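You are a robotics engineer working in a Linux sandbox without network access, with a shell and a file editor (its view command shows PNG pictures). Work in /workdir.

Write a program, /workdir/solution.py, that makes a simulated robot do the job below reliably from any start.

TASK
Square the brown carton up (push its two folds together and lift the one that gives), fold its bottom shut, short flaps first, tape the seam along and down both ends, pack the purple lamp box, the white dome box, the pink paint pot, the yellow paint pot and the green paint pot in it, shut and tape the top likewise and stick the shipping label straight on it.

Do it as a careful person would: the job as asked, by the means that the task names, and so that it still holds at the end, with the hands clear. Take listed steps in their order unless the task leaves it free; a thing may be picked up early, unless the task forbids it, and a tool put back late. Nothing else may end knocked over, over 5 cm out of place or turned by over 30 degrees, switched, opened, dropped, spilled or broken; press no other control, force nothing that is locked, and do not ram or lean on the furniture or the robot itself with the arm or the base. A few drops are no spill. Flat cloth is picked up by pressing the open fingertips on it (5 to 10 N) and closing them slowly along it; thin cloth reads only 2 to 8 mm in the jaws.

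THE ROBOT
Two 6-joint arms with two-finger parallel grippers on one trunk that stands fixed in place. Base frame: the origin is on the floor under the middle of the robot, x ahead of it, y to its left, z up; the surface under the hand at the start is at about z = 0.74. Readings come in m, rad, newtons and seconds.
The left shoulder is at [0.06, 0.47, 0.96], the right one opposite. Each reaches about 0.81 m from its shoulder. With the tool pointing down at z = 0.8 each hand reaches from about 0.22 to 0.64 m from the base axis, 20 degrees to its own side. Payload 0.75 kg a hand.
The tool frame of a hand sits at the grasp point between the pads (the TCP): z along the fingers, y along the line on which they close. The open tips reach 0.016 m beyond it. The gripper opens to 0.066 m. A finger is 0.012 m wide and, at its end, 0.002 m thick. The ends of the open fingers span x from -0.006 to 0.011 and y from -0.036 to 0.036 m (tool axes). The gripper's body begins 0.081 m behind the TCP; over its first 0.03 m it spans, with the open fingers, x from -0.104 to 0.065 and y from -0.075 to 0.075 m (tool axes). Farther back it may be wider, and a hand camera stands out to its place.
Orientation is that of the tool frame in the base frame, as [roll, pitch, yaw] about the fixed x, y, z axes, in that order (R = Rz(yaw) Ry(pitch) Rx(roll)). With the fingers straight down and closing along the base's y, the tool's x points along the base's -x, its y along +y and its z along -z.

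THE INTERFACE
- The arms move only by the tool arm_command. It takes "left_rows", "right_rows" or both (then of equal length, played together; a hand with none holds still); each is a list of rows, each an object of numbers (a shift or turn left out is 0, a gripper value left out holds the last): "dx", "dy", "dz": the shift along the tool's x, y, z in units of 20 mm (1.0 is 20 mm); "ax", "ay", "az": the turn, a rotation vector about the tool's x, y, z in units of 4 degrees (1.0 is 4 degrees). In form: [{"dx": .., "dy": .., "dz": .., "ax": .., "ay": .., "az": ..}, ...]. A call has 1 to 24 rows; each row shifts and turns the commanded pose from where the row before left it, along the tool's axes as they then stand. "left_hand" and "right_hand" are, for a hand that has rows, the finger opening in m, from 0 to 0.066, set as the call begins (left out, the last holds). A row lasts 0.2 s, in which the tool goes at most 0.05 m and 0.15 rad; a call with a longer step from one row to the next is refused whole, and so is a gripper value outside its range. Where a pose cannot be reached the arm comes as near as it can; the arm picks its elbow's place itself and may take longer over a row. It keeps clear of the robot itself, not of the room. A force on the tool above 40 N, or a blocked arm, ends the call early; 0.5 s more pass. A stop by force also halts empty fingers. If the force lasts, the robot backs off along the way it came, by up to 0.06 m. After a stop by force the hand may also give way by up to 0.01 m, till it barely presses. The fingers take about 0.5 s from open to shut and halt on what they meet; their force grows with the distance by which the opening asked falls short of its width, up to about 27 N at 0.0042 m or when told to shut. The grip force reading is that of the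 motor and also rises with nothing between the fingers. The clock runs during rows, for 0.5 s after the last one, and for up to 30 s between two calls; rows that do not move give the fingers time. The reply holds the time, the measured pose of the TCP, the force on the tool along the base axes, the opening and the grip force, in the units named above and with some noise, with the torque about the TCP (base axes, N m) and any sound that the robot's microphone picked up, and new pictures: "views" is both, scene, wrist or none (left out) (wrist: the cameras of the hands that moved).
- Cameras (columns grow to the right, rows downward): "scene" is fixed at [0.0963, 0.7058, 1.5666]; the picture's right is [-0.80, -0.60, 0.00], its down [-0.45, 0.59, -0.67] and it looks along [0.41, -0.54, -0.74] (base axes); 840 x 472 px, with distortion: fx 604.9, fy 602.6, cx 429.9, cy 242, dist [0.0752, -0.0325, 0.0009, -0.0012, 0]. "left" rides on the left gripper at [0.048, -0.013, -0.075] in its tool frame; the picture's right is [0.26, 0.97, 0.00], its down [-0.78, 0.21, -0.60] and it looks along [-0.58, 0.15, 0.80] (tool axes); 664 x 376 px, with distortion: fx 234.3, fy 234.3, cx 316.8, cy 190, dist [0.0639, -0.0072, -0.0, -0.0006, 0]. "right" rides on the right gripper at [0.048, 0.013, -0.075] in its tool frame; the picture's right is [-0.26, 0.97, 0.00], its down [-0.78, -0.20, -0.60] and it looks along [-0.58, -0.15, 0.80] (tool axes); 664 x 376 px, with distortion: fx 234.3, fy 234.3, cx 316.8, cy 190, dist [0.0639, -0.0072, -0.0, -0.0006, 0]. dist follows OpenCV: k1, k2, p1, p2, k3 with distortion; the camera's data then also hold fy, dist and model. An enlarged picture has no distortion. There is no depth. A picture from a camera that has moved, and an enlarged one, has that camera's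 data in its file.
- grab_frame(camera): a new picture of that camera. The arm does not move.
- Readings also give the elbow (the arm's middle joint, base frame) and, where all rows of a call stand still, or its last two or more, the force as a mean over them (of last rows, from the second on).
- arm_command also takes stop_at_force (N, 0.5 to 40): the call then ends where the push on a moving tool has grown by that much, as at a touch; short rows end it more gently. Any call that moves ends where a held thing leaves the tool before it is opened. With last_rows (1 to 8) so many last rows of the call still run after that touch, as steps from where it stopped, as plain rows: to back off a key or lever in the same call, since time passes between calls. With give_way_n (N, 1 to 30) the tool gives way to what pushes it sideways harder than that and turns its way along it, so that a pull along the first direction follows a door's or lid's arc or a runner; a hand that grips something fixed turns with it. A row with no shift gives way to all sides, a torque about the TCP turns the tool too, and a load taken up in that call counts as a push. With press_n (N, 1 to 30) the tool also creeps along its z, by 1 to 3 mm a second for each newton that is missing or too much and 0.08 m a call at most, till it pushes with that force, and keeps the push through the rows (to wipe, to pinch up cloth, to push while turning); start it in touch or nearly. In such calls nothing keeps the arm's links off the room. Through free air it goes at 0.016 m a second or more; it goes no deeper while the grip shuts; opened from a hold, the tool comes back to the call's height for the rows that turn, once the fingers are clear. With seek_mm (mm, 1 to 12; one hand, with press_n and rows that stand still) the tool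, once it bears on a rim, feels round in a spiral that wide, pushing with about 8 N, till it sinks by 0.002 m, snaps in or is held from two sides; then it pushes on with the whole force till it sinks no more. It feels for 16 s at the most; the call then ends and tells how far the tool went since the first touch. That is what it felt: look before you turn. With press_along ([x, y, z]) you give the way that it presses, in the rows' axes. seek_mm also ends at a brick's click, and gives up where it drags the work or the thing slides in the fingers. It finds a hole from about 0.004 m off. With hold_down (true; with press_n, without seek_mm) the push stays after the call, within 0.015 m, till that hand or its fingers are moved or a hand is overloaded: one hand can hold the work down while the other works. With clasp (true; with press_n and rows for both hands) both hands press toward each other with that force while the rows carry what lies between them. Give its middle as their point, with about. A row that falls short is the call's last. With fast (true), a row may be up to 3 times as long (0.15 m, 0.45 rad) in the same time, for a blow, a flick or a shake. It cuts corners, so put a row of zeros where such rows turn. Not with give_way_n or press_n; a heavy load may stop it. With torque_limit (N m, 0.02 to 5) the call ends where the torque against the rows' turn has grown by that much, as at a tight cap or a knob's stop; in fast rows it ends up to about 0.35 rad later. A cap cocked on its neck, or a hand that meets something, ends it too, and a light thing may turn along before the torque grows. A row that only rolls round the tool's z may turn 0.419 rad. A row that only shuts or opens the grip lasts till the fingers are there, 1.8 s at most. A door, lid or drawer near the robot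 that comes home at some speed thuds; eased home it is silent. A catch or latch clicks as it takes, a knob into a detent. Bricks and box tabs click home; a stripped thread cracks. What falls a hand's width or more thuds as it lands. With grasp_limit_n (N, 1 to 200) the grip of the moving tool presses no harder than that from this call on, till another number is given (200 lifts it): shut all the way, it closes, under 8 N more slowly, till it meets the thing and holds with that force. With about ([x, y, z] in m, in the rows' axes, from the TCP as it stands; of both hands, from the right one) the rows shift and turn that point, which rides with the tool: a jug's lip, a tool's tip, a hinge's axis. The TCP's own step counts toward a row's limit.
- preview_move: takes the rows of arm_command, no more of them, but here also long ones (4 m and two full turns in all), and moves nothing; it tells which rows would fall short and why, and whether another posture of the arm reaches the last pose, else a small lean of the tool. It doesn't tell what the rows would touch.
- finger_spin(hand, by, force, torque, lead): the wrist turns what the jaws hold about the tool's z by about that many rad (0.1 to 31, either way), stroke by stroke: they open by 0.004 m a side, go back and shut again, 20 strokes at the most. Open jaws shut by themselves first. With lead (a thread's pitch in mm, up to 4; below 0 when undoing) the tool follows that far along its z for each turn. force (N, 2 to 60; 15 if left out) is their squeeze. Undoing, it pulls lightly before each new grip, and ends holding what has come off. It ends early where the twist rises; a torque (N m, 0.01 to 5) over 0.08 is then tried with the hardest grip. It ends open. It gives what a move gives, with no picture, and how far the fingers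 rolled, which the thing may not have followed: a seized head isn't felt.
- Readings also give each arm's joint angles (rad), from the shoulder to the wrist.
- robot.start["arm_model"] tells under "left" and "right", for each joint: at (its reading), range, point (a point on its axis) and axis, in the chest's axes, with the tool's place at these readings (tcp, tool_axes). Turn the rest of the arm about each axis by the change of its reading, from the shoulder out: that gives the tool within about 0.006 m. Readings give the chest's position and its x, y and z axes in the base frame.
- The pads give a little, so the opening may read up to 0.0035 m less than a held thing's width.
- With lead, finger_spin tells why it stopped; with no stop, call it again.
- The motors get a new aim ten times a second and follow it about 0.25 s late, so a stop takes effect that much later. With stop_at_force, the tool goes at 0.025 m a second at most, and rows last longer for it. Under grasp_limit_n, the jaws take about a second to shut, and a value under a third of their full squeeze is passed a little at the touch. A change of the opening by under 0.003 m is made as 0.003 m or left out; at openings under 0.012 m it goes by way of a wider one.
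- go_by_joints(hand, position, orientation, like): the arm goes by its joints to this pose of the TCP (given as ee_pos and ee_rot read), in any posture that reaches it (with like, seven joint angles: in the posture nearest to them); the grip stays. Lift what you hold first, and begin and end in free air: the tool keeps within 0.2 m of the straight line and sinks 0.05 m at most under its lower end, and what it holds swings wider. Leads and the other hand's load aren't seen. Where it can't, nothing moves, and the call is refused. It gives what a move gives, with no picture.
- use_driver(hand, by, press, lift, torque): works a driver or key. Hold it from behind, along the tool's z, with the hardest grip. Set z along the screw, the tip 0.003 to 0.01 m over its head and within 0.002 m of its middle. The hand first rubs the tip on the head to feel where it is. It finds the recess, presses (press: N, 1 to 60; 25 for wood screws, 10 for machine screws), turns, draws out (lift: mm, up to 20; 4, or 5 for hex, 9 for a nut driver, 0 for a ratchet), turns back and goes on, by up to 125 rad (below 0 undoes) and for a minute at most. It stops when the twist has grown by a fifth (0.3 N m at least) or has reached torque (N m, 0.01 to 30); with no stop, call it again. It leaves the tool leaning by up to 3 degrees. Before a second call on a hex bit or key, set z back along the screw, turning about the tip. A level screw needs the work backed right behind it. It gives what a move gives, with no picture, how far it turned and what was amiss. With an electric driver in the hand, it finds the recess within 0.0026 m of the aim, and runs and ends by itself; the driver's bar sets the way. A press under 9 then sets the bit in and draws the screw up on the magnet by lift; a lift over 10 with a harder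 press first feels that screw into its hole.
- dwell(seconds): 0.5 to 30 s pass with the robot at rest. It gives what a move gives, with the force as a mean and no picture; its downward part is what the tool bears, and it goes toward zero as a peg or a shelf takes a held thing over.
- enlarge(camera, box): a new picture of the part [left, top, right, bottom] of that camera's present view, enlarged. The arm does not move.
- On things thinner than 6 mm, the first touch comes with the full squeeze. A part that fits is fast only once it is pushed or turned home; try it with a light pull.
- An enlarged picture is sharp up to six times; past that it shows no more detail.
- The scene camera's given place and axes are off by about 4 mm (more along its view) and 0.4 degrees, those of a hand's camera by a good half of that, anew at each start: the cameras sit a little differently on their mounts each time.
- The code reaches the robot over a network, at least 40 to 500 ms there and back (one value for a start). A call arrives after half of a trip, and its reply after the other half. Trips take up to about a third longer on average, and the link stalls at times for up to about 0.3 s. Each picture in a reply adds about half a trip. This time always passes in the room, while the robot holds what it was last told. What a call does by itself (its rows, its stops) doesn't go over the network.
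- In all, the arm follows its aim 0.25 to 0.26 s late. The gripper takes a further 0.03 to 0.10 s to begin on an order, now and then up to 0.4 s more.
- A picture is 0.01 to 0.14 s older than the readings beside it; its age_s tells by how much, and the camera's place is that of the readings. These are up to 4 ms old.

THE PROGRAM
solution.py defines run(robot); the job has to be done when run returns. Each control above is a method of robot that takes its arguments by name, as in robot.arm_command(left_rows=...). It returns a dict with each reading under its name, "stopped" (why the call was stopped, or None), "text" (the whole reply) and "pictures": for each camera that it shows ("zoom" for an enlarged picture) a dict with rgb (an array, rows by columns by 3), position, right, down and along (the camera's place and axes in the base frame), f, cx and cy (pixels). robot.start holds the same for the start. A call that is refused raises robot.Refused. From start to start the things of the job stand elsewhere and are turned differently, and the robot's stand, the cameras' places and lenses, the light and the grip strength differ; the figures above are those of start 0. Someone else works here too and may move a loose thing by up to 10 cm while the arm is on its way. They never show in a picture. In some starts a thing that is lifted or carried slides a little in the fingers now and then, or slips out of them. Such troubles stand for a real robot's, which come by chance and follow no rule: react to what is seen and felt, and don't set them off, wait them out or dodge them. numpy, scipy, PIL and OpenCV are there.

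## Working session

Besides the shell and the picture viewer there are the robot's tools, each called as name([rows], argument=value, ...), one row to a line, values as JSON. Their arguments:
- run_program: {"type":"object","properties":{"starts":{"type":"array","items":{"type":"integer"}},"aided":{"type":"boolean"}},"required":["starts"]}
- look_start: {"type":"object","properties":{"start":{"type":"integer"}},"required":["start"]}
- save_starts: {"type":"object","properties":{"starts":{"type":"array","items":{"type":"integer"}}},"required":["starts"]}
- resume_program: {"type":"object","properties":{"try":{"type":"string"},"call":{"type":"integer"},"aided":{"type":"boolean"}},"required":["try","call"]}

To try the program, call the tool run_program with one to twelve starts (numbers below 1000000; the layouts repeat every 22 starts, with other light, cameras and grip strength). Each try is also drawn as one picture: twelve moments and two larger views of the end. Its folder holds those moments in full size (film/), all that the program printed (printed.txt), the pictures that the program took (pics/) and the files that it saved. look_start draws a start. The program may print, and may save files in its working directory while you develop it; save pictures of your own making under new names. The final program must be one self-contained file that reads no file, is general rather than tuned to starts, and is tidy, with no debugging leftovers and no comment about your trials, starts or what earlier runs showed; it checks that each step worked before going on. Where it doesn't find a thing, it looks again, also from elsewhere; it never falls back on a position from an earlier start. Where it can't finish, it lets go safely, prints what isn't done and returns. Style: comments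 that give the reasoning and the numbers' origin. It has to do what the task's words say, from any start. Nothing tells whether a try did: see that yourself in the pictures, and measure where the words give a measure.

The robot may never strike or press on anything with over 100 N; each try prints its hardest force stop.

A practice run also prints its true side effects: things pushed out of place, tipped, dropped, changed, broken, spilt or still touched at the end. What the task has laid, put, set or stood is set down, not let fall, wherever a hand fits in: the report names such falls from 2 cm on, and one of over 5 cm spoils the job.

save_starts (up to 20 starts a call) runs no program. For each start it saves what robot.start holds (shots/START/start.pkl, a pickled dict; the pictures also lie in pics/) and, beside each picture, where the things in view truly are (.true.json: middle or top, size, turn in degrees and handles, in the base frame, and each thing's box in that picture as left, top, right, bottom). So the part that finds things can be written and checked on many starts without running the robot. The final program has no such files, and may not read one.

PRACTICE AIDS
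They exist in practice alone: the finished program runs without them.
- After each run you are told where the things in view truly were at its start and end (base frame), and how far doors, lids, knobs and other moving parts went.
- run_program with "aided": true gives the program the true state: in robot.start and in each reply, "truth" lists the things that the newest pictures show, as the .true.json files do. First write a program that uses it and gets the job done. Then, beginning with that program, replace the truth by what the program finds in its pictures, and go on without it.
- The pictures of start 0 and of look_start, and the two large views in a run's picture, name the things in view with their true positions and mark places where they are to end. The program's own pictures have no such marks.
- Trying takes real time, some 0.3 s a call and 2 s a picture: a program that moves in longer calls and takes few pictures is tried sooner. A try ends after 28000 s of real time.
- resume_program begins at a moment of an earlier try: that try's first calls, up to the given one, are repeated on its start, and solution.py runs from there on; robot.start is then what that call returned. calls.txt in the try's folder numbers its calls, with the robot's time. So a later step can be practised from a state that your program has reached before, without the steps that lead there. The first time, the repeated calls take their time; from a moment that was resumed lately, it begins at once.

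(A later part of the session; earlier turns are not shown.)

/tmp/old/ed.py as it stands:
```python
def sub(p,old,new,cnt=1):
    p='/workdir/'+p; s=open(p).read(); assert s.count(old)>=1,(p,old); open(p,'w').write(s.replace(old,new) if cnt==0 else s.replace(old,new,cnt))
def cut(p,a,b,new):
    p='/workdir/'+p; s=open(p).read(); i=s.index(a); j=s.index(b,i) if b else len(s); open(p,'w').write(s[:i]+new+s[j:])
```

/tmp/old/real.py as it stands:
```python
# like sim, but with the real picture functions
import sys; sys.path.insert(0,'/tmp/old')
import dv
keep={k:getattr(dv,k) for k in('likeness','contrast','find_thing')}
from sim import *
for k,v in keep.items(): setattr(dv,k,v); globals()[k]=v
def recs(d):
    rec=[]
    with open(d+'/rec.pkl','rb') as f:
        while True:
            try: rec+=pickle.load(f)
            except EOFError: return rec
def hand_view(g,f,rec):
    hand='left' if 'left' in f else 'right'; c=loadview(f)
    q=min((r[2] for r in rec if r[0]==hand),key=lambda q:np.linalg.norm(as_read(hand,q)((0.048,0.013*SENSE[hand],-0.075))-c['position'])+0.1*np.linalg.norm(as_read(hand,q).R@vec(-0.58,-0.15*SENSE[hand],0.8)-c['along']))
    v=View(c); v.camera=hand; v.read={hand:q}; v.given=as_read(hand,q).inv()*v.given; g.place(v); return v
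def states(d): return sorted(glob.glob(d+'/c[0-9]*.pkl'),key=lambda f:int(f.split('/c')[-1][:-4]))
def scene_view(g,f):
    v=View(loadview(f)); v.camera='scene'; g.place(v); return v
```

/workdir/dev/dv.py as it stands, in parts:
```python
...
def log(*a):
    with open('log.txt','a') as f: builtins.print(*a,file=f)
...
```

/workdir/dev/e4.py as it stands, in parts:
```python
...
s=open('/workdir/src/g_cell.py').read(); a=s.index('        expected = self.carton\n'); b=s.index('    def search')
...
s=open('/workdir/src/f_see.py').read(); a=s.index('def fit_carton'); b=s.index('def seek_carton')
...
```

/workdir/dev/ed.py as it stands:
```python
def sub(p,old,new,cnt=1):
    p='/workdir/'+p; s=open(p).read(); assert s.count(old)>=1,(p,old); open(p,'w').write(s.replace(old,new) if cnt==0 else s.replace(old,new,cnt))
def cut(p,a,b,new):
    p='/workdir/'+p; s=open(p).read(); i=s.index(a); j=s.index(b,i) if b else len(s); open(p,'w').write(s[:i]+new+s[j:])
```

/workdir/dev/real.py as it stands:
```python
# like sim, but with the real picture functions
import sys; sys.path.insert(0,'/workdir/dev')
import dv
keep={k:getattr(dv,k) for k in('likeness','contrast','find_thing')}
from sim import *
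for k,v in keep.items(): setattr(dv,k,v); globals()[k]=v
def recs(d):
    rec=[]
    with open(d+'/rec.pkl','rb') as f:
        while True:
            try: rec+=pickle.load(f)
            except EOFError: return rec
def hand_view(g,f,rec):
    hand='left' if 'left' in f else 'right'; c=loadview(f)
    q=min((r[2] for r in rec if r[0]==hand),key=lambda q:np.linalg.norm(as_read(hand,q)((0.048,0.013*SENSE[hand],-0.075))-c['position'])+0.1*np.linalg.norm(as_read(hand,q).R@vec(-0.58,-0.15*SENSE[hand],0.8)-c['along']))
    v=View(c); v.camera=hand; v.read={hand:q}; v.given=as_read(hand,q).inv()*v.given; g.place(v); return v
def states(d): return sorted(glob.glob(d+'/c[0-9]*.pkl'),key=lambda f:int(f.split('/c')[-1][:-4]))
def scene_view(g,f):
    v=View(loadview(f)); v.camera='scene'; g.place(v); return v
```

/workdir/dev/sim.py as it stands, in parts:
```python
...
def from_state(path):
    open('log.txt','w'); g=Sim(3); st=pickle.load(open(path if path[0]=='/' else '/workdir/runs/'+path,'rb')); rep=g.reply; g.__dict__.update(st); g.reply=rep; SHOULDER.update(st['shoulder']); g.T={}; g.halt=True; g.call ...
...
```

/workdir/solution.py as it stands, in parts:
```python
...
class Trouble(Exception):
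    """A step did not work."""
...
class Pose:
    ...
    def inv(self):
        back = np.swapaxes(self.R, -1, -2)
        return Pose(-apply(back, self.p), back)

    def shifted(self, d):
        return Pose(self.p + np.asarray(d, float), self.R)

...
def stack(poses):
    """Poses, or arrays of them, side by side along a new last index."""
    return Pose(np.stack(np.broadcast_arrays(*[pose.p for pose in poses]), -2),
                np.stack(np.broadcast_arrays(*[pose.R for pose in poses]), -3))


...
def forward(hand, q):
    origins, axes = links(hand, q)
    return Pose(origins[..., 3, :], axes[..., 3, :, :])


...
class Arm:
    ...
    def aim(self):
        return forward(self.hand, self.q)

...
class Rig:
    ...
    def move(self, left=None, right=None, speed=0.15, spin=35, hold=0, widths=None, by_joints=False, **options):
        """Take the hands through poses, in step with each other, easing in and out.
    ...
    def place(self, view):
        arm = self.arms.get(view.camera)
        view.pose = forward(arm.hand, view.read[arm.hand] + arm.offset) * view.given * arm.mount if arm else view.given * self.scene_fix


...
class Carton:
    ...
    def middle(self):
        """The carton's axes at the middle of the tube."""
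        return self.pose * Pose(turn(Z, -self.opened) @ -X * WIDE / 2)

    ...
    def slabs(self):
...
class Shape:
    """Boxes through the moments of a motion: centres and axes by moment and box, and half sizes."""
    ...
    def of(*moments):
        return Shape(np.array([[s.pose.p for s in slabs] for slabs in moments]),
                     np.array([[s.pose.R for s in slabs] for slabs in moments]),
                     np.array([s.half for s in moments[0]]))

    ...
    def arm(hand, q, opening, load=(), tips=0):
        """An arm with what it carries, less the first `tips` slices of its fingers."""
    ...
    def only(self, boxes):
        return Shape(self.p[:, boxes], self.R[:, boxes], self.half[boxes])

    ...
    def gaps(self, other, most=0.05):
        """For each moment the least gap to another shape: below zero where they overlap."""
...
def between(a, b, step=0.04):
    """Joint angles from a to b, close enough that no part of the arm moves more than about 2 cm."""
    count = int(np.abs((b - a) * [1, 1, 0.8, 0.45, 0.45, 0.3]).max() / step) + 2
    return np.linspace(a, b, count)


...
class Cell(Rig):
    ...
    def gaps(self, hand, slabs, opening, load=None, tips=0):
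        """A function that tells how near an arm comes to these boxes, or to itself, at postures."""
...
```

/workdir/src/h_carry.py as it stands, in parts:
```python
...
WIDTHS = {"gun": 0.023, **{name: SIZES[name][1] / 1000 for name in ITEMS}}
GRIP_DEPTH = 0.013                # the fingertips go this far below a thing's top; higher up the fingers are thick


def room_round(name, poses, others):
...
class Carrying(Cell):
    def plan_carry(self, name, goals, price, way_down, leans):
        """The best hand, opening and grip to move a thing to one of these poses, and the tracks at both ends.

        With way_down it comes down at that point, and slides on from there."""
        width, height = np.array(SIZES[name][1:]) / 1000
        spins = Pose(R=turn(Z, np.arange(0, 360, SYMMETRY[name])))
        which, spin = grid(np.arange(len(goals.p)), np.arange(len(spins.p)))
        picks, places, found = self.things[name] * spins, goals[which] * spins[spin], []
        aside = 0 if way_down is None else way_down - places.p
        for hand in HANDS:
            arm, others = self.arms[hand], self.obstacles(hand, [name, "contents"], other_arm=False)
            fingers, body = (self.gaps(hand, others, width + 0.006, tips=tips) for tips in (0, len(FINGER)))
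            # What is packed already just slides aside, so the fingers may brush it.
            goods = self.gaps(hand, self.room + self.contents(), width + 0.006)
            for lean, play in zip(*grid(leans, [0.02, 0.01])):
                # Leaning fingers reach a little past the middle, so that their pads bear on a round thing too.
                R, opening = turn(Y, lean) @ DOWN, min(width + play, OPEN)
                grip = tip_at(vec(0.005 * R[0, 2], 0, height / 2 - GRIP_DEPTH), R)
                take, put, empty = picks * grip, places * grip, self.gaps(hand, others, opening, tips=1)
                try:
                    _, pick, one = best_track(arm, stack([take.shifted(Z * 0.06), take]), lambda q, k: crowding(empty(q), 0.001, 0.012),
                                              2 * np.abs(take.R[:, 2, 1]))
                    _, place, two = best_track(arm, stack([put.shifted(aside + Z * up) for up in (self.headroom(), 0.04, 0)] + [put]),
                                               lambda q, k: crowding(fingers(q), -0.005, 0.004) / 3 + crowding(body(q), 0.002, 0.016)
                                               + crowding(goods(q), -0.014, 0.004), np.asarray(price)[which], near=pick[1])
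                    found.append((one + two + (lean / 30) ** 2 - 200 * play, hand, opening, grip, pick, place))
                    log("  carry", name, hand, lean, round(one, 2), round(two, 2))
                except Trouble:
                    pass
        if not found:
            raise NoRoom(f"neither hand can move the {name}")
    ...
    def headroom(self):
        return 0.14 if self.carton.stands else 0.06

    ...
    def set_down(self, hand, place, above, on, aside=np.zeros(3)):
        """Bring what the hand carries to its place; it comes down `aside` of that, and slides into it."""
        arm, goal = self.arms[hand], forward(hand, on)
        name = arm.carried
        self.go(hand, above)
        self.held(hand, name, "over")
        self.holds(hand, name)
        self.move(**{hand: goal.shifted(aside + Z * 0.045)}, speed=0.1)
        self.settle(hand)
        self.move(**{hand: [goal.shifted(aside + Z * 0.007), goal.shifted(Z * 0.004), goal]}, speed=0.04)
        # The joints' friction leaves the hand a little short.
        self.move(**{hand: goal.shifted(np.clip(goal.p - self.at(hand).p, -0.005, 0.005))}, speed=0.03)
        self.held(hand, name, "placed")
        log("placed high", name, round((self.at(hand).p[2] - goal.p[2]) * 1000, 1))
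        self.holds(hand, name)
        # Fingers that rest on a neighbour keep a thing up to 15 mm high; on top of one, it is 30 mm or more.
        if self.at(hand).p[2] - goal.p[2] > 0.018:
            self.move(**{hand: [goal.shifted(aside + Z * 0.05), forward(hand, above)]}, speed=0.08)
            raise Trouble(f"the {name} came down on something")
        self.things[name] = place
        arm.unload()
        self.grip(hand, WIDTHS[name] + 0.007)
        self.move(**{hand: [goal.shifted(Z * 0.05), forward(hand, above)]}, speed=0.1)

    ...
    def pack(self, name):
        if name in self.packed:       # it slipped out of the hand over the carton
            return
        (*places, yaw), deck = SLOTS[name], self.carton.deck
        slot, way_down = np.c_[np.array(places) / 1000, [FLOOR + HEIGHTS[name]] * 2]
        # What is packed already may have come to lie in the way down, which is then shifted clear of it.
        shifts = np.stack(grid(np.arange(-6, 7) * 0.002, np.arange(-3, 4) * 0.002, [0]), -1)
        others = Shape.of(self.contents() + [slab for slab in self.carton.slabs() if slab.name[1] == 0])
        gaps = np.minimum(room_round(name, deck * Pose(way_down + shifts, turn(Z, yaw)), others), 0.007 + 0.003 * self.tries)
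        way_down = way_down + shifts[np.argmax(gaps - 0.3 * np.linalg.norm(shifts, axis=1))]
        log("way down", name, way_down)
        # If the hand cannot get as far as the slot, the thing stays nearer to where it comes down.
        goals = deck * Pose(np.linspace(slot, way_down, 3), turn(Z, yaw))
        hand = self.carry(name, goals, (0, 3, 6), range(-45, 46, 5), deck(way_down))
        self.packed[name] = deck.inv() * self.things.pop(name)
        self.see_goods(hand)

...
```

```bash
cd /workdir/dev && cat > t_lt.py <<'E'
from real import *
for d in sorted(glob.glob('/workdir/runs/099_*')+glob.glob('/workdir/runs/100_*')+glob.glob('/workdir/runs/102_*')):
    L=[l for l in open(d+'/log.txt') if l.startswith(('SAVED splay','SAVED pack','SAVED make_way','SAVED lay_down','SAVED stand_up1'))]
    if not L: continue
    out=''
    for l in L:
        st=pickle.load(open(d+f'/c{l.split()[-1]}.pkl','rb')); T=st['T']
        f=lambda w:f"{T['brown carton '+w+' top flap']['now']:.0f}" if 'brown carton '+w+' top flap' in T and T['brown carton '+w+' top flap']['n']>=st['n']-3 else '?'
        out+=f" {l.split()[1][:7]}:{f('left')}/{f('right')}"
    print(d[-11:],'L' if st['scene'].given.p[1]>0 else 'R',out)
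E
python t_lt.py; cat ../src/j_turn.py
```

```text
099_start37 L  lay_dow:?/-0 stand_u:4/? splay_1:4/-0 packlam:4/-0 packdom:4/-0 packpin:4/-0 packyel:4/-0 packgre:4/-0 make_wa:4/-0
099_start40 L  lay_dow:?/-0 stand_u:?/? splay_1:?/-0 packlam:?/-0 packdom:?/-0 packpin:?/-0 packyel:?/-0 packgre:?/-0 make_wa:?/-0
099_start41 L  lay_dow:?/0 stand_u:?/? splay_1:?/0 packlam:?/0 packdom:?/0 packpin:?/0 packyel:?/0 packgre:?/0 make_wa:?/0
099_start44 R  lay_dow:?/? lay_dow:?/? stand_u:6/? splay_1:6/? packlam:6/? packdom:6/? packpin:6/? packyel:6/? packgre:6/? make_wa:6/?
099_start46 R  lay_dow:?/? stand_u:3/? splay_1:3/? packlam:3/? packdom:3/? packpin:3/? packyel:3/? packgre:3/? make_wa:3/?
099_start51 L  lay_dow:?/-0 stand_u:?/? splay_1:?/-0 packlam:?/-0 packdom:?/-0 packpin:?/-0 packyel:?/-0 packgre:?/-0 make_wa:?/-0
100_start43 L  lay_dow:?/? stand_u:?/? splay_1:?/0 packlam:?/0 packdom:?/0 packpin:?/0 packyel:?/0 packgre:?/0 make_wa:?/0
100_start45 R  lay_dow:?/? stand_u:7/? splay_1:7/? packlam:7/? packdom:7/? packpin:7/? packyel:7/? packgre:7/? make_wa:7/?
100_start47 R  lay_dow:?/? stand_u:2/? splay_1:3/? packlam:3/? packdom:3/? packpin:3/? packyel:3/? packyel:3/? packgre:3/? make_wa:3/?
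100_start48 R  lay_dow:?/? stand_u:0/? splay_1:0/? packlam:0/? packdom:0/? packdom:0/? packpin:0/? packyel:0/? packgre:0/? make_wa:0/?
100_start49 R  lay_dow:?/? lay_dow:?/? lay_dow:?/? stand_u:4/? splay_1:4/? packlam:4/? packdom:4/? packpin:4/? packyel:4/? packgre:4/? make_wa:4/?
100_start50 L  lay_dow:?/? stand_u:5/? splay_1:5/0 packlam:5/0 packdom:5/0 packpin:5/0 packyel:5/0 packgre:5/0 make_wa:5/0
100_start53 L  lay_dow:?/? stand_u:6/? splay_1:6/-0 packlam:6/-0 packdom:6/-0 packpin:6/-0 packyel:6/-0 packgre:6/-0 make_wa:6/-0
100_start54 R  lay_dow:?/? stand_u:4/? splay_1:4/? packlam:4/? packdom:4/? packpin:4/? packyel:4/? packgre:4/? make_wa:4/?
100_start55 R  lay_dow:?/? stand_u:4/? splay_1:4/? packlam:4/? packlam:4/? packdom:4/? packpin:4/? packyel:4/? packgre:4/? make_wa:4/?
100_start57 L  lay_dow:?/? stand_u:?/? splay_1:?/-0 packlam:?/-0 packdom:?/-0 packpin:?/-0 packyel:?/-0 packgre:?/-0 make_wa:?/-0
100_start58 R  lay_dow:?/? stand_u:3/? splay_1:3/? packlam:3/? packdom:3/? packpin:3/? packyel:3/? packgre:3/? make_wa:3/?
102_start75 R  lay_dow:?/? stand_u:0/? splay_1:0/? packlam:0/?
102_start80 R  lay_dow:?/? stand_u:1/? splay_1:1/? packlam:1/? packdom:1/? packpin:1/? packyel:1/? packgre:1/? make_wa:1/?


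# ------------------------------------------------------- turning the carton

class Turning(Squaring):

    def station(self, end):
        """The carton as it stands to be worked on, that end up: slantwise, which keeps both wrists off their stops."""
        y, yaw = (-0.03, 132) if end < 0 else (-0.01, 138)
        return upright_carton(max(0.39, self.edge + 0.1), y, np.radians(yaw), end)

    def press_on(self, hand, face, places, opening, force, clear_of, height, carton, loose=False):
        """Press a hand on the best of these places of a level face; if open, it straddles the face's x axis."""
        arm = self.arms[hand]
        lean, roll = grid(np.arange(-50, 51, 10), [0, 180])
        R = face.R @ (turn(Y, lean) @ DOWN @ turn(Z, roll) if opening else leanings(40, 10, 30))
        place, which = grid(np.arange(len(places)), np.arange(len(R)))
        poses = touching(face(np.array(places)[place]), -Z, R[which], opening)
        to_carton = self.gaps(hand, carton.slabs(), opening, tips=3)
        to_rest = self.gaps(hand, self.obstacles(hand, ["carton"], other_arm=False) + clear_of, opening)
        _, (above, on), _ = best_track(arm, stack([poses.shifted(Z * height), poses]),
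                                       lambda q, k: crowding(to_rest(q)) + crowding(to_carton(q), 0, 0.004),
                                       4 * (1 + poses.R[:, 2, 2]) + 0.2 * place)
        log("hold", _, on)
        self.go(hand, above, opening)
        if loose:
            self.confirm_carton()
        self.move(**{hand: forward(hand, on)}, speed=0.05)
        self.move(**{hand: arm.pressing(on, -Z * force)}, speed=0.03, hold=1)
        self.carton = carton
        log("pressed", hand, np.round((self.at(hand).p - forward(hand, on).p) * 1000, 1))
        # On a shut carton the hand comes to rest within 5 mm of the height expected.
        if abs(self.at(hand).p[2] - forward(hand, on).p[2]) > 0.009 + 0.001 * self.tries:
            raise Trouble(f"the {hand} hand did not come to rest on the carton")

    def hold_down(self, hand, places, opening, force, clear_of, height, loose=True):
        """Hold the upper flaps shut."""
        shut = self.carton.folded({(wall, self.carton.end_up): 90 for wall in WALLS})
        self.press_on(hand, self.carton.deck, places, opening, force, clear_of, height, shut, loose)

    def let_go(self, hand):
        """Lift a hand straight off what it presses on."""
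        self.move(**{hand: self.at(hand).shifted(Z * 0.03)}, speed=0.05)

    @staticmethod
    def turning_way(carton, goal, haste, count=13):
        """Poses of the carton's middle as it is turned over its long axis and swung to the goal."""
        a, b = carton.middle, goal.middle
        swing = np.degrees(np.arctan2(np.cross(a.R[:, 0], b.R[:, 0])[2], a.R[:, 0] @ b.R[:, 0]))
        pitch = np.degrees(rotvec(a.R.T @ turn(Z, -swing) @ b.R)[0])
        corners = a.inv()(np.concatenate([slab.corners() for slab in carton.slabs()]))
        # An open tube shears shut if its long axis dips by a few degrees; the other way it stays square.
        raised = 0 if carton.shut else 8
        way = []
        for t in np.linspace(0, 1, count):
            R = turn(Z, swing * t ** haste) @ a.R @ turn(X, pitch * t)
            R = turn(np.cross(R[:, 0], Z), raised * np.sin(np.pi * t)) @ R
            p = a.p + (b.p - a.p) * t
            way.append(Pose((p[0], p[1], TABLE + 0.02 - (corners @ R[2]).min()), R))
        return [a] + way + [b]

    def plan_turn(self, hand, carton, flap, grips, ready, price, goal, opening, pushed=()):
        """The cost and a hand's track, by the best of these grips on a flap, to turn the carton to the goal."""
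        held, off = (carton.middle.inv() * carton.flap(*flap)[0] * poses for poses in (grips, ready))
        room = self.obstacles(hand, ["carton"], other_arm=False)
        on_way = self.gaps(hand, room, opening)
        before, after = (self.gaps(hand, room + [s for s in c.slabs() if s.name not in (flap, *pushed)], opening)
                         for c in (carton, goal))
        found = [(np.inf, None)]
        for haste in (1, 0.5, 2):
            way = self.turning_way(carton, goal, haste)
            sweep = Shape.of(*[placed(pose * carton.middle.inv(), carton.slabs()) for pose in way])
            gap = sweep.gaps(Shape.of(room[1:])).min()
            steps = [carton.middle * off] + [pose * held for pose in way] + [goal.middle * off]
            gaps = [before] * 2 + [on_way] * (len(steps) - 4) + [after] * 2
            try:
                _, track, cost = best_track(self.arms[hand], stack(steps), lambda q, k: crowding(gaps[k](q)), price + crowding(gap))
                found.append((cost, track))
                log("  turn", hand, flap, round(cost, 2), haste, grips[_].p, grips[_].R[:, 2])
            except Trouble:
                pass
        return min(found, key=lambda f: f[0])

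    def pinches(self, hand):
        """The 4 mm board reads about 2.4 mm in the jaws."""
        if not 0.001 < self.opening(hand) < 0.012:
            self.fallen.add("carton")
            raise Trouble(f"the {hand} hand has no hold of the flap")

    def turn_carton(self, hand, track, goal):
        """Carry the pinched carton along a track and set it down."""
        arm, poses = self.arms[hand], [forward(hand, q) for q in track]
        self.note("pinched")
        self.pinches(hand)
        arm.weight = (1.5, poses[1].inv()(self.carton.middle.p))
        self.move(**{hand: poses[2:-2]}, speed=0.1, spin=25)
        self.note("turned")
        log("pinch", self.opening(hand))
        arm.weight = (0.0, TIP)
        self.pinches(hand)
        self.move(**{hand: poses[-2].shifted(-0.001 * Z)}, speed=0.04)
        self.note("down")
        self.carton = goal

    def plan_stand(self, carton, end):
        """The best way to pinch the lying carton's upper flap and stand it at the station, that end up."""
        wall, goal = max(LONG_WALLS, key=lambda name: carton.wall(name)[0].p[2]), self.station(end)
        along, slant, roll = grid([-0.03, -0.015, 0, 0.015, 0.03], np.arange(-60, 61, 10), [0, 180])
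        grips = tip_at(np.outer(along, X) + Z * (FLAP - 0.028), turn(Y, slant) @ DOWN @ turn(Z, roll))
        price = 20 * np.abs(along) + (slant / 60) ** 2
        return min([(*self.plan_turn(hand, carton, (wall, end), grips, grips.shifted(Z * 0.05), price, goal, 0.04), hand, goal) for hand in HANDS],
                   key=lambda f: f[0])

    def stand_up(self, end):
        if self.carton.stands and self.carton.end_up == end:
            return
        if self.carton.opened < 85 and not self.carton.shut:
            self.square()
        _, track, hand, goal = self.plan_stand(self.carton, end)
        log("stand", hand, _)
        if track is None:
            raise NoRoom("there is no room to stand the carton up")
        self.go(hand, track[0], 0.04)
        self.confirm_carton()
        self.move(**{hand: forward(hand, track[1])}, speed=0.08)
        self.grip(hand, 0.0)
        self.turn_carton(hand, track, goal)
        self.grip(hand, 0.04)
        self.move(**{hand: forward(hand, track[-1])}, speed=0.1)

    def plan_lay(self):
        """The best way to pinch a long flap of the upturned carton by its side edge and lay the carton on its side."""
        carton, found = self.carton, []
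        depth, radius, slant, roll = grid([0.018, 0.024], [0.04, 0.048, 0.056], np.arange(15, 36, 4), [0, 180])
        for hand in HANDS:
            beside = max(SHORT_WALLS, key=lambda name: -SENSE[hand] * carton.wall(name)[0].p[1])
            for wall in LONG_WALLS:
                flap, half = carton.folded({(wall, 1): 0}).flap(wall, 1)
                side = np.sign(flap.inv()(carton.wall(beside)[0].p)[0])
                grips = tip_at(np.c_[side * (half - depth), 0 * depth, radius], turn(Y, -side * (90 - slant)) @ turn(Z, roll))
                lying = axes_zy(flap.R[:, 1] * [-1, -1, 0], -Z) @ flap.R.T @ carton.pose.R
                for x, swing in zip(*grid(carton.middle.p[0] + vec(0.03, 0.08), [-40, -20, 0, 20, 40])):
                    middle = Pose((x, -0.01, TABLE + WIDE / 2 + BOARD), turn(Z, swing) @ lying)
                    goal = Carton(middle * carton.middle.inv() * carton.pose, carton.opened, carton.flaps)
                    cost, track = self.plan_turn(hand, carton, (wall, 1), grips, grips * Pose(-Z * 0.048),
                                                 3 - 40 * depth - 30 * radius, goal, 0.026, [(beside, 1)])
                    if track is not None:
                        found.append((cost + self.plan_stand(goal, 1)[0], track, hand, goal))
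                        log("lay", hand, wall, x, swing, round(cost, 2), round(found[-1][0], 2))
        if not found:
            raise NoRoom("there is no room to lay the carton down")
        return min(found, key=lambda f: f[0])

    def lay_down(self):
        if not self.carton.stands:
            return
        _, track, hand, goal = self.plan_lay()
        log("lay down", hand, _)
        other = OTHER[hand]
        self.go(hand, track[0], 0.026)
        self.hold_down(other, [(x, 0, 0) for x in (0, -0.03, 0.03)], 0.0, 20, self.sweep(hand, track[:2], 0.026), 0.04)
        self.move(**{hand: forward(hand, track[1])}, speed=0.04)
        self.note("in")
        self.grip(hand, 0.0)
        self.let_go(other)
        self.park(other)
        self.turn_carton(hand, track, goal)
        # The short flap wedges the inner finger, which would drag the carton along as it draws out.
        wall = max((goal.wall(name)[0] for name in LONG_WALLS), key=lambda frame: frame.p[2])
        face = wall * Pose(-Y * BOARD / 2, turn(X, 90))
        self.press_on(other, face, [(x, 0, 0) for x in (0, -0.04, 0.04)], 0.0, 12, self.sweep(hand, track[-2:], 0.026), 0.04, goal)
        self.grip(hand, 0.012)
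        self.move(**{hand: forward(hand, track[-1])}, speed=0.06)
        self.let_go(other)
```

```bash
cd /workdir/dev && mkdir -p ../bak/0100 && cp -r ../src ../solution.py ../bak/0100/ && cat > e1.py <<'E'
from ed import sub
sub('src/h_carry.py','''        With way_down it comes down at that point, and slides on from there."""''','''        way_down, if any, is the point over which it enters the carton and the one at which it comes down, to slide on from there."""''')
sub('src/h_carry.py','''        aside = 0 if way_down is None else way_down - places.p
''','''        entry, aside = (0, 0) if way_down is None else way_down[:, None] - places.p
        descent = entry + Z * self.headroom(), entry + Z * OVER_GOODS, aside + Z * OVER_GOODS, aside, 0
''')
sub('src/h_carry.py','''stack([put.shifted(aside + Z * up) for up in (self.headroom(), 0.04, 0)] + [put]),''','''stack([put.shifted(shift) for shift in descent]),''')
sub('src/h_carry.py','''higher up the fingers are thick
''','''higher up the fingers are thick
OVER_GOODS = 0.05                 # a thing held this high passes over the tallest of the others, 40 mm
''')
sub('src/h_carry.py','''        self.move(**{hand: goal.shifted(aside + Z * 0.045)}, speed=0.1)
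''','''        level = goal.shifted(Z * OVER_GOODS)
        self.move(**{hand: [level.shifted((arm.aim.p - goal.p) * [1, 1, 0]), level.shifted(aside)]}, speed=0.1)
''')
sub('src/h_carry.py','''[goal.shifted(aside + Z * 0.05), forward(hand, above)]''','''[level.shifted(aside), forward(hand, above)]''')
sub('src/h_carry.py','''[goal.shifted(Z * 0.05), forward(hand, above)]''','''[level, forward(hand, above)]''')
sub('src/h_carry.py','''        hand = self.carry(name, goals, (0, 3, 6), range(-45, 46, 5), deck(way_down))
''','''        # A short flap may lean in unseen, so the fingers' long rail passes the flaps' edges near the middle.
        hand = self.carry(name, goals, (0, 3, 6), range(-45, 46, 5), deck(np.array([way_down * [0.25, 1, 1], way_down])))
''')
E
PYTHONPATH=. python e1.py && cat > t_green.py <<'E'
from sim import *
import sys
names=sys.argv[1].split(',')
for d in sorted(glob.glob('/workdir/runs/099_*')+glob.glob('/workdir/runs/10[02]_*'))[int(sys.argv[2])::2]:
  for name in names:
    L=[l for l in open(d+'/log.txt') if l.startswith('SAVED pack'+name)]
    if not L: continue
    g=from_state(d+'/c%s.pkl'%L[-1].split()[-1])
    def carry(name,goals,price,leans,way_down=None):
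        t0=time.time(); hand,opening,grip,pick,place=g.plan_carry(name,goals,price,way_down,leans)
        deck=g.carton.deck; S={s.name:s for s in g.carton.slabs()}; o=[]
        for seg in (place[:2],place[1:]):
            sh=Shape.arm(hand,np.concatenate([between(a,b,0.01) for a,b in zip(seg,seg[1:])]),0.052)
            for k in [('left',1),('right',1),('front',1),('back',1)]:
                G=[sh.only([i]).gaps(Shape.of([S[k]])).min() for i in range(len(sh.half))]; o.append(f'{k[0][0]}{k[1]}:{np.argmin(G)}={min(G)*1000:.0f}')
            o.append('|')
        P=deck.inv()*forward(hand,place[-2])
        print(name,d[-11:],hand,'wd',np.round(deck.inv()(way_down[1])[:2]*1000),'z',np.round(P.R[:,2],2),'x',np.round(P.R[:,0],2),' '.join(o),round(time.time()-t0,1)); raise Trouble('x')
    g.carry=carry
    try: g.pack(name)
    except Trouble as e:
        if str(e)!='x': print(name,d[-11:],e)
E
(python t_green.py lamp,dome,pink,yellow,green 0 > /tmp/a0.txt & python t_green.py lamp,dome,pink,yellow,green 1 > /tmp/a1.txt; wait); sort /tmp/a0.txt /tmp/a1.txt
```

```text
dome 099_start37 right wd [ 25. -47.] z [-0.   -0.34 -0.94] x [ 0.    0.94 -0.34] l1:7=37 r1:7=49 f1:17=26 b1:0=50 | l1:7=18 r1:7=49 f1:8=15 b1:10=44 | 0.5
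dome 099_start40 right wd [ 25. -47.] z [-0.   -0.42 -0.91] x [ 0.    0.91 -0.42] l1:7=36 r1:7=49 f1:14=25 b1:0=50 | l1:7=18 r1:7=49 f1:24=20 b1:10=34 | 0.5
dome 099_start41 right wd [ 25. -47.] z [-0.   -0.34 -0.94] x [ 0.    0.94 -0.34] l1:7=37 r1:7=49 f1:14=25 b1:0=50 | l1:7=18 r1:7=49 f1:8=15 b1:10=44 | 0.5
dome 099_start44 right wd [ 25. -47.] z [-0.   -0.42 -0.91] x [-0.    0.91 -0.42] l1:7=36 r1:7=49 f1:14=25 b1:0=50 | l1:7=18 r1:7=49 f1:23=20 b1:10=34 | 0.6
dome 099_start46 right wd [ 25. -47.] z [-0.   -0.42 -0.91] x [ 0.    0.91 -0.42] l1:7=36 r1:7=49 f1:14=26 b1:0=50 | l1:7=18 r1:7=49 f1:8=16 b1:10=34 | 0.4
dome 099_start51 right wd [ 25. -47.] z [-0.   -0.42 -0.91] x [ 0.    0.91 -0.42] l1:7=36 r1:7=49 f1:14=25 b1:0=50 | l1:7=18 r1:7=49 f1:23=20 b1:10=34 | 0.4
dome 100_start43 right wd [ 25. -47.] z [-0.   -0.34 -0.94] x [ 0.    0.94 -0.34] l1:7=37 r1:7=49 f1:17=26 b1:0=50 | l1:7=18 r1:7=49 f1:8=16 b1:10=44 | 0.4
dome 100_start45 right wd [ 25. -47.] z [-0.   -0.42 -0.91] x [ 0.    0.91 -0.42] l1:7=36 r1:7=49 f1:14=26 b1:0=50 | l1:7=18 r1:7=49 f1:8=19 b1:10=34 | 0.6
dome 100_start47 right wd [ 25. -47.] z [ 0.   -0.42 -0.91] x [ 0.    0.91 -0.42] l1:7=36 r1:7=49 f1:12=25 b1:0=50 | l1:7=18 r1:7=49 f1:23=20 b1:10=34 | 0.5
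dome 100_start48 right wd [ 25. -47.] z [-0.   -0.34 -0.94] x [ 0.    0.94 -0.34] l1:7=37 r1:7=49 f1:14=26 b1:0=50 | l1:7=18 r1:7=49 f1:8=14 b1:10=44 | 0.4
dome 100_start49 right wd [ 25. -47.] z [-0.   -0.42 -0.91] x [-0.    0.91 -0.42] l1:7=36 r1:7=49 f1:14=26 b1:0=50 | l1:7=18 r1:7=49 f1:8=18 b1:10=34 | 0.6
dome 100_start50 right wd [ 25. -47.] z [-0.   -0.34 -0.94] x [ 0.    0.94 -0.34] l1:7=37 r1:7=49 f1:12=25 b1:0=50 | l1:7=18 r1:7=49 f1:8=14 b1:10=44 | 0.4
dome 100_start53 right wd [ 25. -47.] z [ 0.   -0.42 -0.91] x [ 0.    0.91 -0.42] l1:7=36 r1:7=49 f1:14=25 b1:0=50 | l1:7=18 r1:7=49 f1:23=20 b1:10=34 | 0.5
dome 100_start54 right wd [ 25. -47.] z [-0.   -0.42 -0.91] x [ 0.    0.91 -0.42] l1:7=36 r1:7=49 f1:11=25 b1:0=50 | l1:7=18 r1:7=49 f1:8=20 b1:10=34 | 0.4
dome 100_start55 right wd [ 25. -47.] z [-0.   -0.42 -0.91] x [ 0.    0.91 -0.42] l1:7=36 r1:7=49 f1:14=25 b1:0=50 | l1:7=18 r1:7=49 f1:23=20 b1:10=34 | 0.6
dome 100_start57 right wd [ 25. -47.] z [-0.   -0.34 -0.94] x [ 0.    0.94 -0.34] l1:7=37 r1:7=49 f1:12=26 b1:0=50 | l1:7=18 r1:7=49 f1:8=14 b1:10=44 | 0.5
dome 100_start58 right wd [ 25. -47.] z [-0.   -0.42 -0.91] x [-0.    0.91 -0.42] l1:7=36 r1:7=49 f1:14=25 b1:0=50 | l1:7=18 r1:7=49 f1:24=20 b1:10=34 | 0.5
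dome 102_start80 right wd [ 25. -47.] z [-0.   -0.42 -0.91] x [ 0.    0.91 -0.42] l1:7=37 r1:7=49 f1:14=25 b1:0=50 | l1:7=18 r1:7=49 f1:24=20 b1:10=34 | 0.5
green 099_start37 left wd [37. 44.] z [ 0.04  0.5  -0.87] x [-0.08 -0.86 -0.5 ] l1:7=36 r1:7=45 f1:10=44 b1:16=26 | l1:7=8 r1:7=46 f1:10=15 b1:18=27 | 3.1
green 099_start40 left wd [35. 44.] z [ 0.    0.42 -0.91] x [-0.   -0.91 -0.42] l1:7=34 r1:7=50 f1:0=50 b1:16=29 | l1:7=7 r1:0=50 f1:10=26 b1:18=30 | 3.2
green 099_start41 left wd [35. 42.] z [ 0.04  0.42 -0.91] x [-0.08 -0.9  -0.42] l1:7=35 r1:7=46 f1:10=50 b1:12=27 | l1:7=9 r1:7=46 f1:10=24 b1:24=28 | 3.3
green 099_start44 left wd [39. 42.] z [ 0.04  0.5  -0.87] x [-0.08 -0.86 -0.5 ] l1:7=35 r1:7=46 f1:10=42 b1:12=26 | l1:7=6 r1:7=46 f1:10=14 b1:18=29 | 3.0
green 099_start46 left wd [35. 42.] z [ 0.    0.34 -0.94] x [-0.   -0.94 -0.34] l1:7=34 r1:7=49 f1:0=50 b1:17=30 | l1:7=7 r1:0=50 f1:10=35 b1:8=27 | 3.4
green 099_start51 left wd [37. 40.] z [ 0.04  0.42 -0.91] x [-0.08 -0.9  -0.42] l1:7=35 r1:7=46 f1:10=48 b1:16=30 | l1:7=7 r1:7=47 f1:10=24 b1:24=30 | 3.0
green 100_start43 left wd [33. 44.] z [ 0.    0.5  -0.87] x [-0.   -0.87 -0.5 ] l1:7=34 r1:7=49 f1:10=46 b1:12=27 | l1:7=10 r1:0=50 f1:10=16 b1:18=30 | 3.0
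green 100_start45 left wd [35. 48.] z [ 0.04  0.42 -0.91] x [-0.08 -0.9  -0.42] l1:7=35 r1:7=46 f1:0=50 b1:16=22 | l1:7=9 r1:7=46 f1:10=24 b1:20=22 | 3.3
green 100_start47 left wd [35. 44.] z [ 0.    0.57 -0.82] x [-0.   -0.82 -0.57] l1:7=34 r1:7=49 f1:10=38 b1:12=27 | l1:7=8 r1:0=50 f1:10=16 b1:16=30 | 2.4
green 100_start48 left wd [41. 46.] z [ 0.04  0.42 -0.91] x [-0.08 -0.9  -0.42] l1:7=34 r1:7=47 f1:0=50 b1:12=24 | l1:7=3 r1:7=48 f1:10=24 b1:24=25 | 2.9
green 100_start49 left wd [39. 48.] z [ 0.05  0.57 -0.82] x [-0.07 -0.82 -0.57] l1:7=36 r1:7=45 f1:10=40 b1:12=21 | l1:7=7 r1:7=46 f1:10=18 b1:18=24 | 2.9
green 100_start50 left wd [35. 44.] z [ 0.    0.57 -0.82] x [-0.   -0.82 -0.57] l1:7=34 r1:7=49 f1:10=38 b1:12=27 | l1:7=8 r1:0=50 f1:10=16 b1:16=30 | 2.1
green 100_start53 left wd [35. 44.] z [-0.    0.5  -0.87] x [-0.   -0.87 -0.5 ] l1:7=34 r1:7=49 f1:10=46 b1:12=28 | l1:7=8 r1:0=50 f1:10=15 b1:18=30 | 2.5
green 100_start54 neither hand can move the green
green 100_start55 left wd [35. 44.] z [ 0.04  0.42 -0.91] x [-0.08 -0.9  -0.42] l1:7=35 r1:7=45 f1:0=50 b1:14=25 | l1:7=9 r1:7=46 f1:10=24 b1:18=25 | 3.3
green 100_start57 left wd [37. 46.] z [ 0.04  0.5  -0.87] x [-0.08 -0.86 -0.5 ] l1:7=36 r1:7=45 f1:10=46 b1:16=24 | l1:7=8 r1:7=46 f1:10=15 b1:18=25 | 3.0
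green 100_start58 left wd [35. 42.] z [ 0.    0.57 -0.82] x [-0.   -0.82 -0.57] l1:7=34 r1:7=49 f1:10=37 b1:12=27 | l1:7=8 r1:0=50 f1:10=14 b1:17=31 | 2.4
green 102_start80 left wd [35. 46.] z [ 0.    0.42 -0.91] x [-0.   -0.91 -0.42] l1:7=34 r1:7=49 f1:0=50 b1:12=28 | l1:7=8 r1:0=50 f1:10=26 b1:18=31 | 2.5
lamp 099_start37 right wd [-31. -20.] z [-0.   -0.34 -0.94] x [ 0.    0.94 -0.34] l1:0=50 r1:7=35 f1:0=50 b1:10=38 | l1:0=50 r1:7=8 f1:8=29 b1:10=15 | 0.5
lamp 099_start40 right wd [-31. -20.] z [-0.   -0.34 -0.94] x [ 0.    0.94 -0.34] l1:0=50 r1:7=35 f1:0=50 b1:10=38 | l1:0=50 r1:7=8 f1:8=27 b1:10=15 | 0.4
lamp 099_start41 right wd [-31. -20.] z [-0.   -0.34 -0.94] x [ 0.    0.94 -0.34] l1:0=50 r1:7=35 f1:0=50 b1:10=38 | l1:0=50 r1:7=8 f1:8=29 b1:10=15 | 0.3
lamp 099_start44 right wd [-31. -20.] z [-0.   -0.34 -0.94] x [ 0.    0.94 -0.34] l1:0=50 r1:7=35 f1:0=50 b1:10=38 | l1:0=50 r1:7=8 f1:8=28 b1:10=16 | 0.4
lamp 099_start46 right wd [-31. -20.] z [-0.   -0.34 -0.94] x [ 0.    0.94 -0.34] l1:0=50 r1:7=35 f1:0=50 b1:10=38 | l1:0=50 r1:7=8 f1:8=21 b1:10=15 | 0.4
lamp 099_start51 right wd [-31. -20.] z [-0.   -0.34 -0.94] x [ 0.    0.94 -0.34] l1:0=50 r1:7=35 f1:0=50 b1:10=38 | l1:0=50 r1:7=8 f1:8=27 b1:10=15 | 0.4
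lamp 100_start43 right wd [-31. -20.] z [-0.   -0.34 -0.94] x [ 0.    0.94 -0.34] l1:0=50 r1:7=35 f1:0=50 b1:10=38 | l1:0=50 r1:7=8 f1:8=30 b1:10=15 | 0.4
lamp 100_start45 right wd [-31. -20.] z [-0.   -0.34 -0.94] x [ 0.    0.94 -0.34] l1:0=50 r1:7=35 f1:0=50 b1:10=39 | l1:0=50 r1:7=8 f1:8=19 b1:10=16 | 0.5
lamp 100_start47 right wd [-31. -20.] z [-0.   -0.34 -0.94] x [ 0.    0.94 -0.34] l1:0=50 r1:7=35 f1:0=50 b1:10=38 | l1:0=50 r1:7=8 f1:8=27 b1:10=15 | 0.4
lamp 100_start48 right wd [-31. -20.] z [-0.   -0.34 -0.94] x [ 0.    0.94 -0.34] l1:0=50 r1:7=35 f1:0=50 b1:10=38 | l1:0=50 r1:7=8 f1:8=29 b1:10=15 | 0.4
lamp 100_start49 right wd [-31. -20.] z [-0.   -0.26 -0.97] x [ 0.    0.97 -0.26] l1:0=50 r1:7=35 f1:8=48 b1:10=47 | l1:0=50 r1:7=7 f1:8=8 b1:10=24 | 0.5
lamp 100_start50 right wd [-31. -20.] z [-0.   -0.34 -0.94] x [ 0.    0.94 -0.34] l1:0=50 r1:7=35 f1:0=50 b1:10=38 | l1:0=50 r1:7=8 f1:8=29 b1:10=15 | 0.4
lamp 100_start53 right wd [-31. -20.] z [-0.   -0.34 -0.94] x [ 0.    0.94 -0.34] l1:0=50 r1:7=35 f1:0=50 b1:10=38 | l1:0=50 r1:7=8 f1:8=25 b1:10=15 | 0.4
lamp 100_start54 right wd [-31. -20.] z [-0.   -0.34 -0.94] x [ 0.    0.94 -0.34] l1:0=50 r1:7=35 f1:0=50 b1:10=38 | l1:0=50 r1:7=8 f1:8=30 b1:10=15 | 0.4
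lamp 100_start55 right wd [-31. -20.] z [-0.   -0.34 -0.94] x [ 0.    0.94 -0.34] l1:0=50 r1:7=35 f1:0=50 b1:10=39 | l1:0=50 r1:7=8 f1:8=25 b1:10=16 | 0.4
lamp 100_start57 right wd [-31. -20.] z [-0.   -0.26 -0.97] x [ 0.    0.97 -0.26] l1:0=50 r1:7=35 f1:0=50 b1:10=46 | l1:0=50 r1:7=7 f1:8=15 b1:10=24 | 0.4
lamp 100_start58 right wd [-31. -20.] z [-0.   -0.34 -0.94] x [ 0.    0.94 -0.34] l1:0=50 r1:7=35 f1:0=50 b1:10=39 | l1:0=50 r1:7=8 f1:8=27 b1:10=16 | 0.4
lamp 102_start75 right wd [-31. -20.] z [-0.   -0.26 -0.97] x [ 0.    0.97 -0.26] l1:0=50 r1:7=35 f1:0=50 b1:10=46 | l1:0=50 r1:7=8 f1:8=17 b1:10=24 | 0.4
lamp 102_start80 right wd [-31. -20.] z [-0.   -0.26 -0.97] x [ 0.    0.97 -0.26] l1:0=50 r1:7=35 f1:0=50 b1:10=46 | l1:0=50 r1:7=8 f1:8=15 b1:10=25 | 0.4
pink 099_start37 left wd [-23.  53.] z [-0.17  0.47 -0.87] x [ 0.3  -0.81 -0.5 ] l1:7=28 r1:7=48 f1:0=50 b1:11=13 | l1:7=28 r1:7=31 f1:10=27 b1:23=4 | 2.6
pink 099_start40 left wd [-23.  53.] z [-0.17  0.47 -0.87] x [ 0.3  -0.81 -0.5 ] l1:7=28 r1:7=48 f1:0=50 b1:11=13 | l1:7=28 r1:7=31 f1:10=27 b1:23=4 | 2.7
pink 099_start41 left wd [-23.  53.] z [-0.17  0.47 -0.87] x [ 0.3  -0.81 -0.5 ] l1:7=28 r1:7=48 f1:0=50 b1:11=13 | l1:7=28 r1:7=31 f1:10=27 b1:23=4 | 2.7
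pink 099_start44 left wd [-23.  53.] z [-0.17  0.47 -0.87] x [ 0.3  -0.81 -0.5 ] l1:7=28 r1:7=48 f1:0=50 b1:11=13 | l1:4=28 r1:7=31 f1:10=27 b1:23=4 | 2.5
pink 099_start46 left wd [-23.  53.] z [-0.17  0.47 -0.87] x [ 0.3  -0.81 -0.5 ] l1:7=28 r1:7=48 f1:0=50 b1:11=13 | l1:7=28 r1:7=31 f1:10=27 b1:23=4 | 2.8
pink 099_start51 left wd [-23.  53.] z [-0.17  0.47 -0.87] x [ 0.3  -0.81 -0.5 ] l1:7=28 r1:7=48 f1:0=50 b1:11=13 | l1:7=28 r1:7=31 f1:10=27 b1:23=4 | 2.5
pink 100_start43 left wd [-23.  55.] z [-0.17  0.47 -0.87] x [ 0.3  -0.81 -0.5 ] l1:7=28 r1:7=48 f1:0=50 b1:11=11 | l1:7=28 r1:7=31 f1:10=28 b1:23=4 | 2.5
pink 100_start45 left wd [-23.  53.] z [-0.17  0.47 -0.87] x [ 0.3  -0.81 -0.5 ] l1:7=28 r1:7=48 f1:0=50 b1:13=13 | l1:7=28 r1:7=31 f1:10=27 b1:23=5 | 2.6
pink 100_start47 left wd [-23.  55.] z [-0.24  0.52 -0.82] x [ 0.35 -0.74 -0.57] l1:7=22 r1:0=50 f1:10=46 b1:11=9 | l1:4=14 r1:7=39 f1:10=25 b1:23=5 | 2.0
pink 100_start48 left wd [-23.  53.] z [-0.17  0.47 -0.87] x [ 0.3  -0.81 -0.5 ] l1:7=28 r1:7=48 f1:0=50 b1:11=13 | l1:7=28 r1:7=31 f1:10=27 b1:23=4 | 2.7
pink 100_start49 left wd [-23.  53.] z [-0.17  0.47 -0.87] x [ 0.3  -0.81 -0.5 ] l1:7=28 r1:7=48 f1:0=50 b1:11=13 | l1:7=28 r1:7=31 f1:10=27 b1:23=4 | 2.6
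pink 100_start50 left wd [-23.  55.] z [-0.24  0.52 -0.82] x [ 0.35 -0.74 -0.57] l1:7=22 r1:0=50 f1:10=46 b1:11=9 | l1:4=14 r1:7=39 f1:10=26 b1:23=5 | 1.9
pink 100_start53 left wd [-23.  55.] z [-0.17  0.47 -0.87] x [ 0.3  -0.81 -0.5 ] l1:7=28 r1:7=48 f1:0=50 b1:13=11 | l1:4=28 r1:7=31 f1:10=28 b1:23=4 | 2.2
pink 100_start54 left wd [-23.  53.] z [-0.25  0.43 -0.87] x [ 0.43 -0.75 -0.5 ] l1:7=22 r1:0=50 f1:0=50 b1:13=8 | l1:4=18 r1:7=40 f1:10=30 b1:23=-4 | 1.7
pink 100_start55 left wd [-23.  53.] z [-0.17  0.47 -0.87] x [ 0.3  -0.81 -0.5 ] l1:7=28 r1:7=48 f1:0=50 b1:13=12 | l1:7=28 r1:7=31 f1:10=27 b1:23=5 | 2.5
pink 100_start57 left wd [-23.  53.] z [-0.17  0.47 -0.87] x [ 0.3  -0.81 -0.5 ] l1:7=28 r1:7=48 f1:0=50 b1:11=13 | l1:7=28 r1:7=31 f1:10=27 b1:23=4 | 2.4
pink 100_start58 left wd [-23.  55.] z [-0.24  0.52 -0.82] x [ 0.35 -0.74 -0.57] l1:7=22 r1:0=50 f1:10=46 b1:11=9 | l1:4=15 r1:7=39 f1:10=25 b1:23=5 | 2.1
pink 102_start80 left wd [-23.  53.] z [-0.24  0.52 -0.82] x [ 0.35 -0.74 -0.57] l1:7=22 r1:0=50 f1:10=44 b1:15=12 | l1:4=15 r1:7=39 f1:10=24 b1:23=6 | 2.2
yellow 099_start37 left wd [22.  1.] z [-0.1  -0.14 -0.98] x [ 0.56  0.81 -0.17] l1:7=32 r1:0=50 f1:0=50 b1:21=39 | l1:7=14 r1:0=50 f1:24=26 b1:10=11 | 3.5
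yellow 099_start40 left wd [22.  1.] z [-0.1  -0.14 -0.98] x [ 0.56  0.81 -0.17] l1:7=32 r1:0=50 f1:0=50 b1:21=39 | l1:7=14 r1:0=50 f1:8=25 b1:10=11 | 3.5
yellow 099_start41 left wd [22.  1.] z [-0.1  -0.14 -0.98] x [ 0.56  0.81 -0.17] l1:7=32 r1:0=50 f1:0=50 b1:21=39 | l1:7=14 r1:0=50 f1:24=26 b1:10=11 | 3.7
yellow 099_start44 left wd [22.  1.] z [-0.    0.09 -1.  ] x [ 0.   -1.   -0.09] l1:7=37 r1:7=45 f1:0=50 b1:0=50 | l1:7=21 r1:7=48 f1:10=14 b1:8=19 | 3.3
yellow 099_start46 left wd [22.  1.] z [-0.09 -0.15 -0.98] x [ 0.49  0.85 -0.17] l1:7=31 r1:0=50 f1:0=50 b1:21=40 | l1:7=13 r1:0=50 f1:8=17 b1:10=10 | 3.6
yellow 099_start51 left wd [22.  1.] z [-0.1  -0.14 -0.98] x [ 0.56  0.81 -0.17] l1:7=32 r1:0=50 f1:0=50 b1:21=39 | l1:7=14 r1:0=50 f1:8=24 b1:10=11 | 3.3
yellow 100_start43 left wd [22.  1.] z [-0.11 -0.13 -0.98] x [ 0.63  0.75 -0.17] l1:7=34 r1:8=42 f1:20=45 b1:21=37 | l1:7=16 r1:8=42 f1:24=23 b1:10=13 | 3.4
yellow 100_start45 left wd [22.  5.] z [-0.    0.09 -1.  ] x [-0.   -1.   -0.09] l1:7=37 r1:7=45 f1:0=50 b1:0=50 | l1:7=21 r1:7=48 f1:10=14 b1:8=20 | 3.7
yellow 100_start47 left wd [24.  5.] z [-0.18 -0.18 -0.97] x [ 0.68  0.68 -0.26] l1:7=29 r1:0=50 f1:0=50 b1:21=30 | l1:7=9 r1:0=50 f1:24=24 b1:7=7 | 2.7
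yellow 100_start48 left wd [24.  3.] z [-0.1  -0.14 -0.98] x [ 0.56  0.81 -0.17] l1:7=32 r1:0=50 f1:0=50 b1:21=37 | l1:7=12 r1:0=50 f1:8=25 b1:10=9 | 3.6
yellow 100_start49 left wd [22.  7.] z [-0.    0.09 -1.  ] x [ 0.   -1.   -0.09] l1:7=37 r1:7=45 f1:0=50 b1:8=47 | l1:7=21 r1:7=48 f1:10=14 b1:8=13 | 3.6
yellow 100_start50 left wd [22.  1.] z [-0.17 -0.2  -0.97] x [ 0.62  0.74 -0.26] l1:7=28 r1:0=50 f1:0=50 b1:21=34 | l1:7=10 r1:0=50 f1:24=27 b1:10=8 | 2.6
yellow 100_start53 left wd [22.  1.] z [-0.09 -0.15 -0.98] x [ 0.49  0.85 -0.17] l1:7=31 r1:0=50 f1:0=50 b1:21=41 | l1:7=13 r1:0=50 f1:8=20 b1:10=10 | 2.8
yellow 100_start54 left wd [22.  5.] z [-0.2  -0.17 -0.97] x [ 0.74  0.62 -0.26] l1:7=32 r1:0=50 f1:20=46 b1:21=29 | l1:5=11 r1:0=50 f1:24=21 b1:7=5 | 2.2
yellow 100_start55 left wd [22.  7.] z [ 0. -0. -1.] x [-0. -1.  0.] l1:7=37 r1:7=45 f1:0=50 b1:0=50 | l1:7=20 r1:7=48 f1:10=23 b1:8=10 | 3.7
yellow 100_start57 left wd [22.  5.] z [-0.    0.09 -1.  ] x [-0.   -1.   -0.09] l1:7=37 r1:7=45 f1:0=50 b1:8=42 | l1:7=21 r1:7=48 f1:10=14 b1:8=11 | 3.4
yellow 100_start58 left wd [22.  1.] z [-0.11 -0.13 -0.98] x [ 0.63  0.75 -0.17] l1:7=34 r1:8=42 f1:20=45 b1:21=36 | l1:7=16 r1:8=42 f1:24=23 b1:10=14 | 2.7
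yellow 102_start80 left wd [22.  7.] z [-0.11  0.13 -0.98] x [ 0.63 -0.75 -0.17] l1:7=34 r1:0=50 f1:22=43 b1:19=35 | l1:7=16 r1:0=50 f1:10=13 b1:23=23 | 2.9
```

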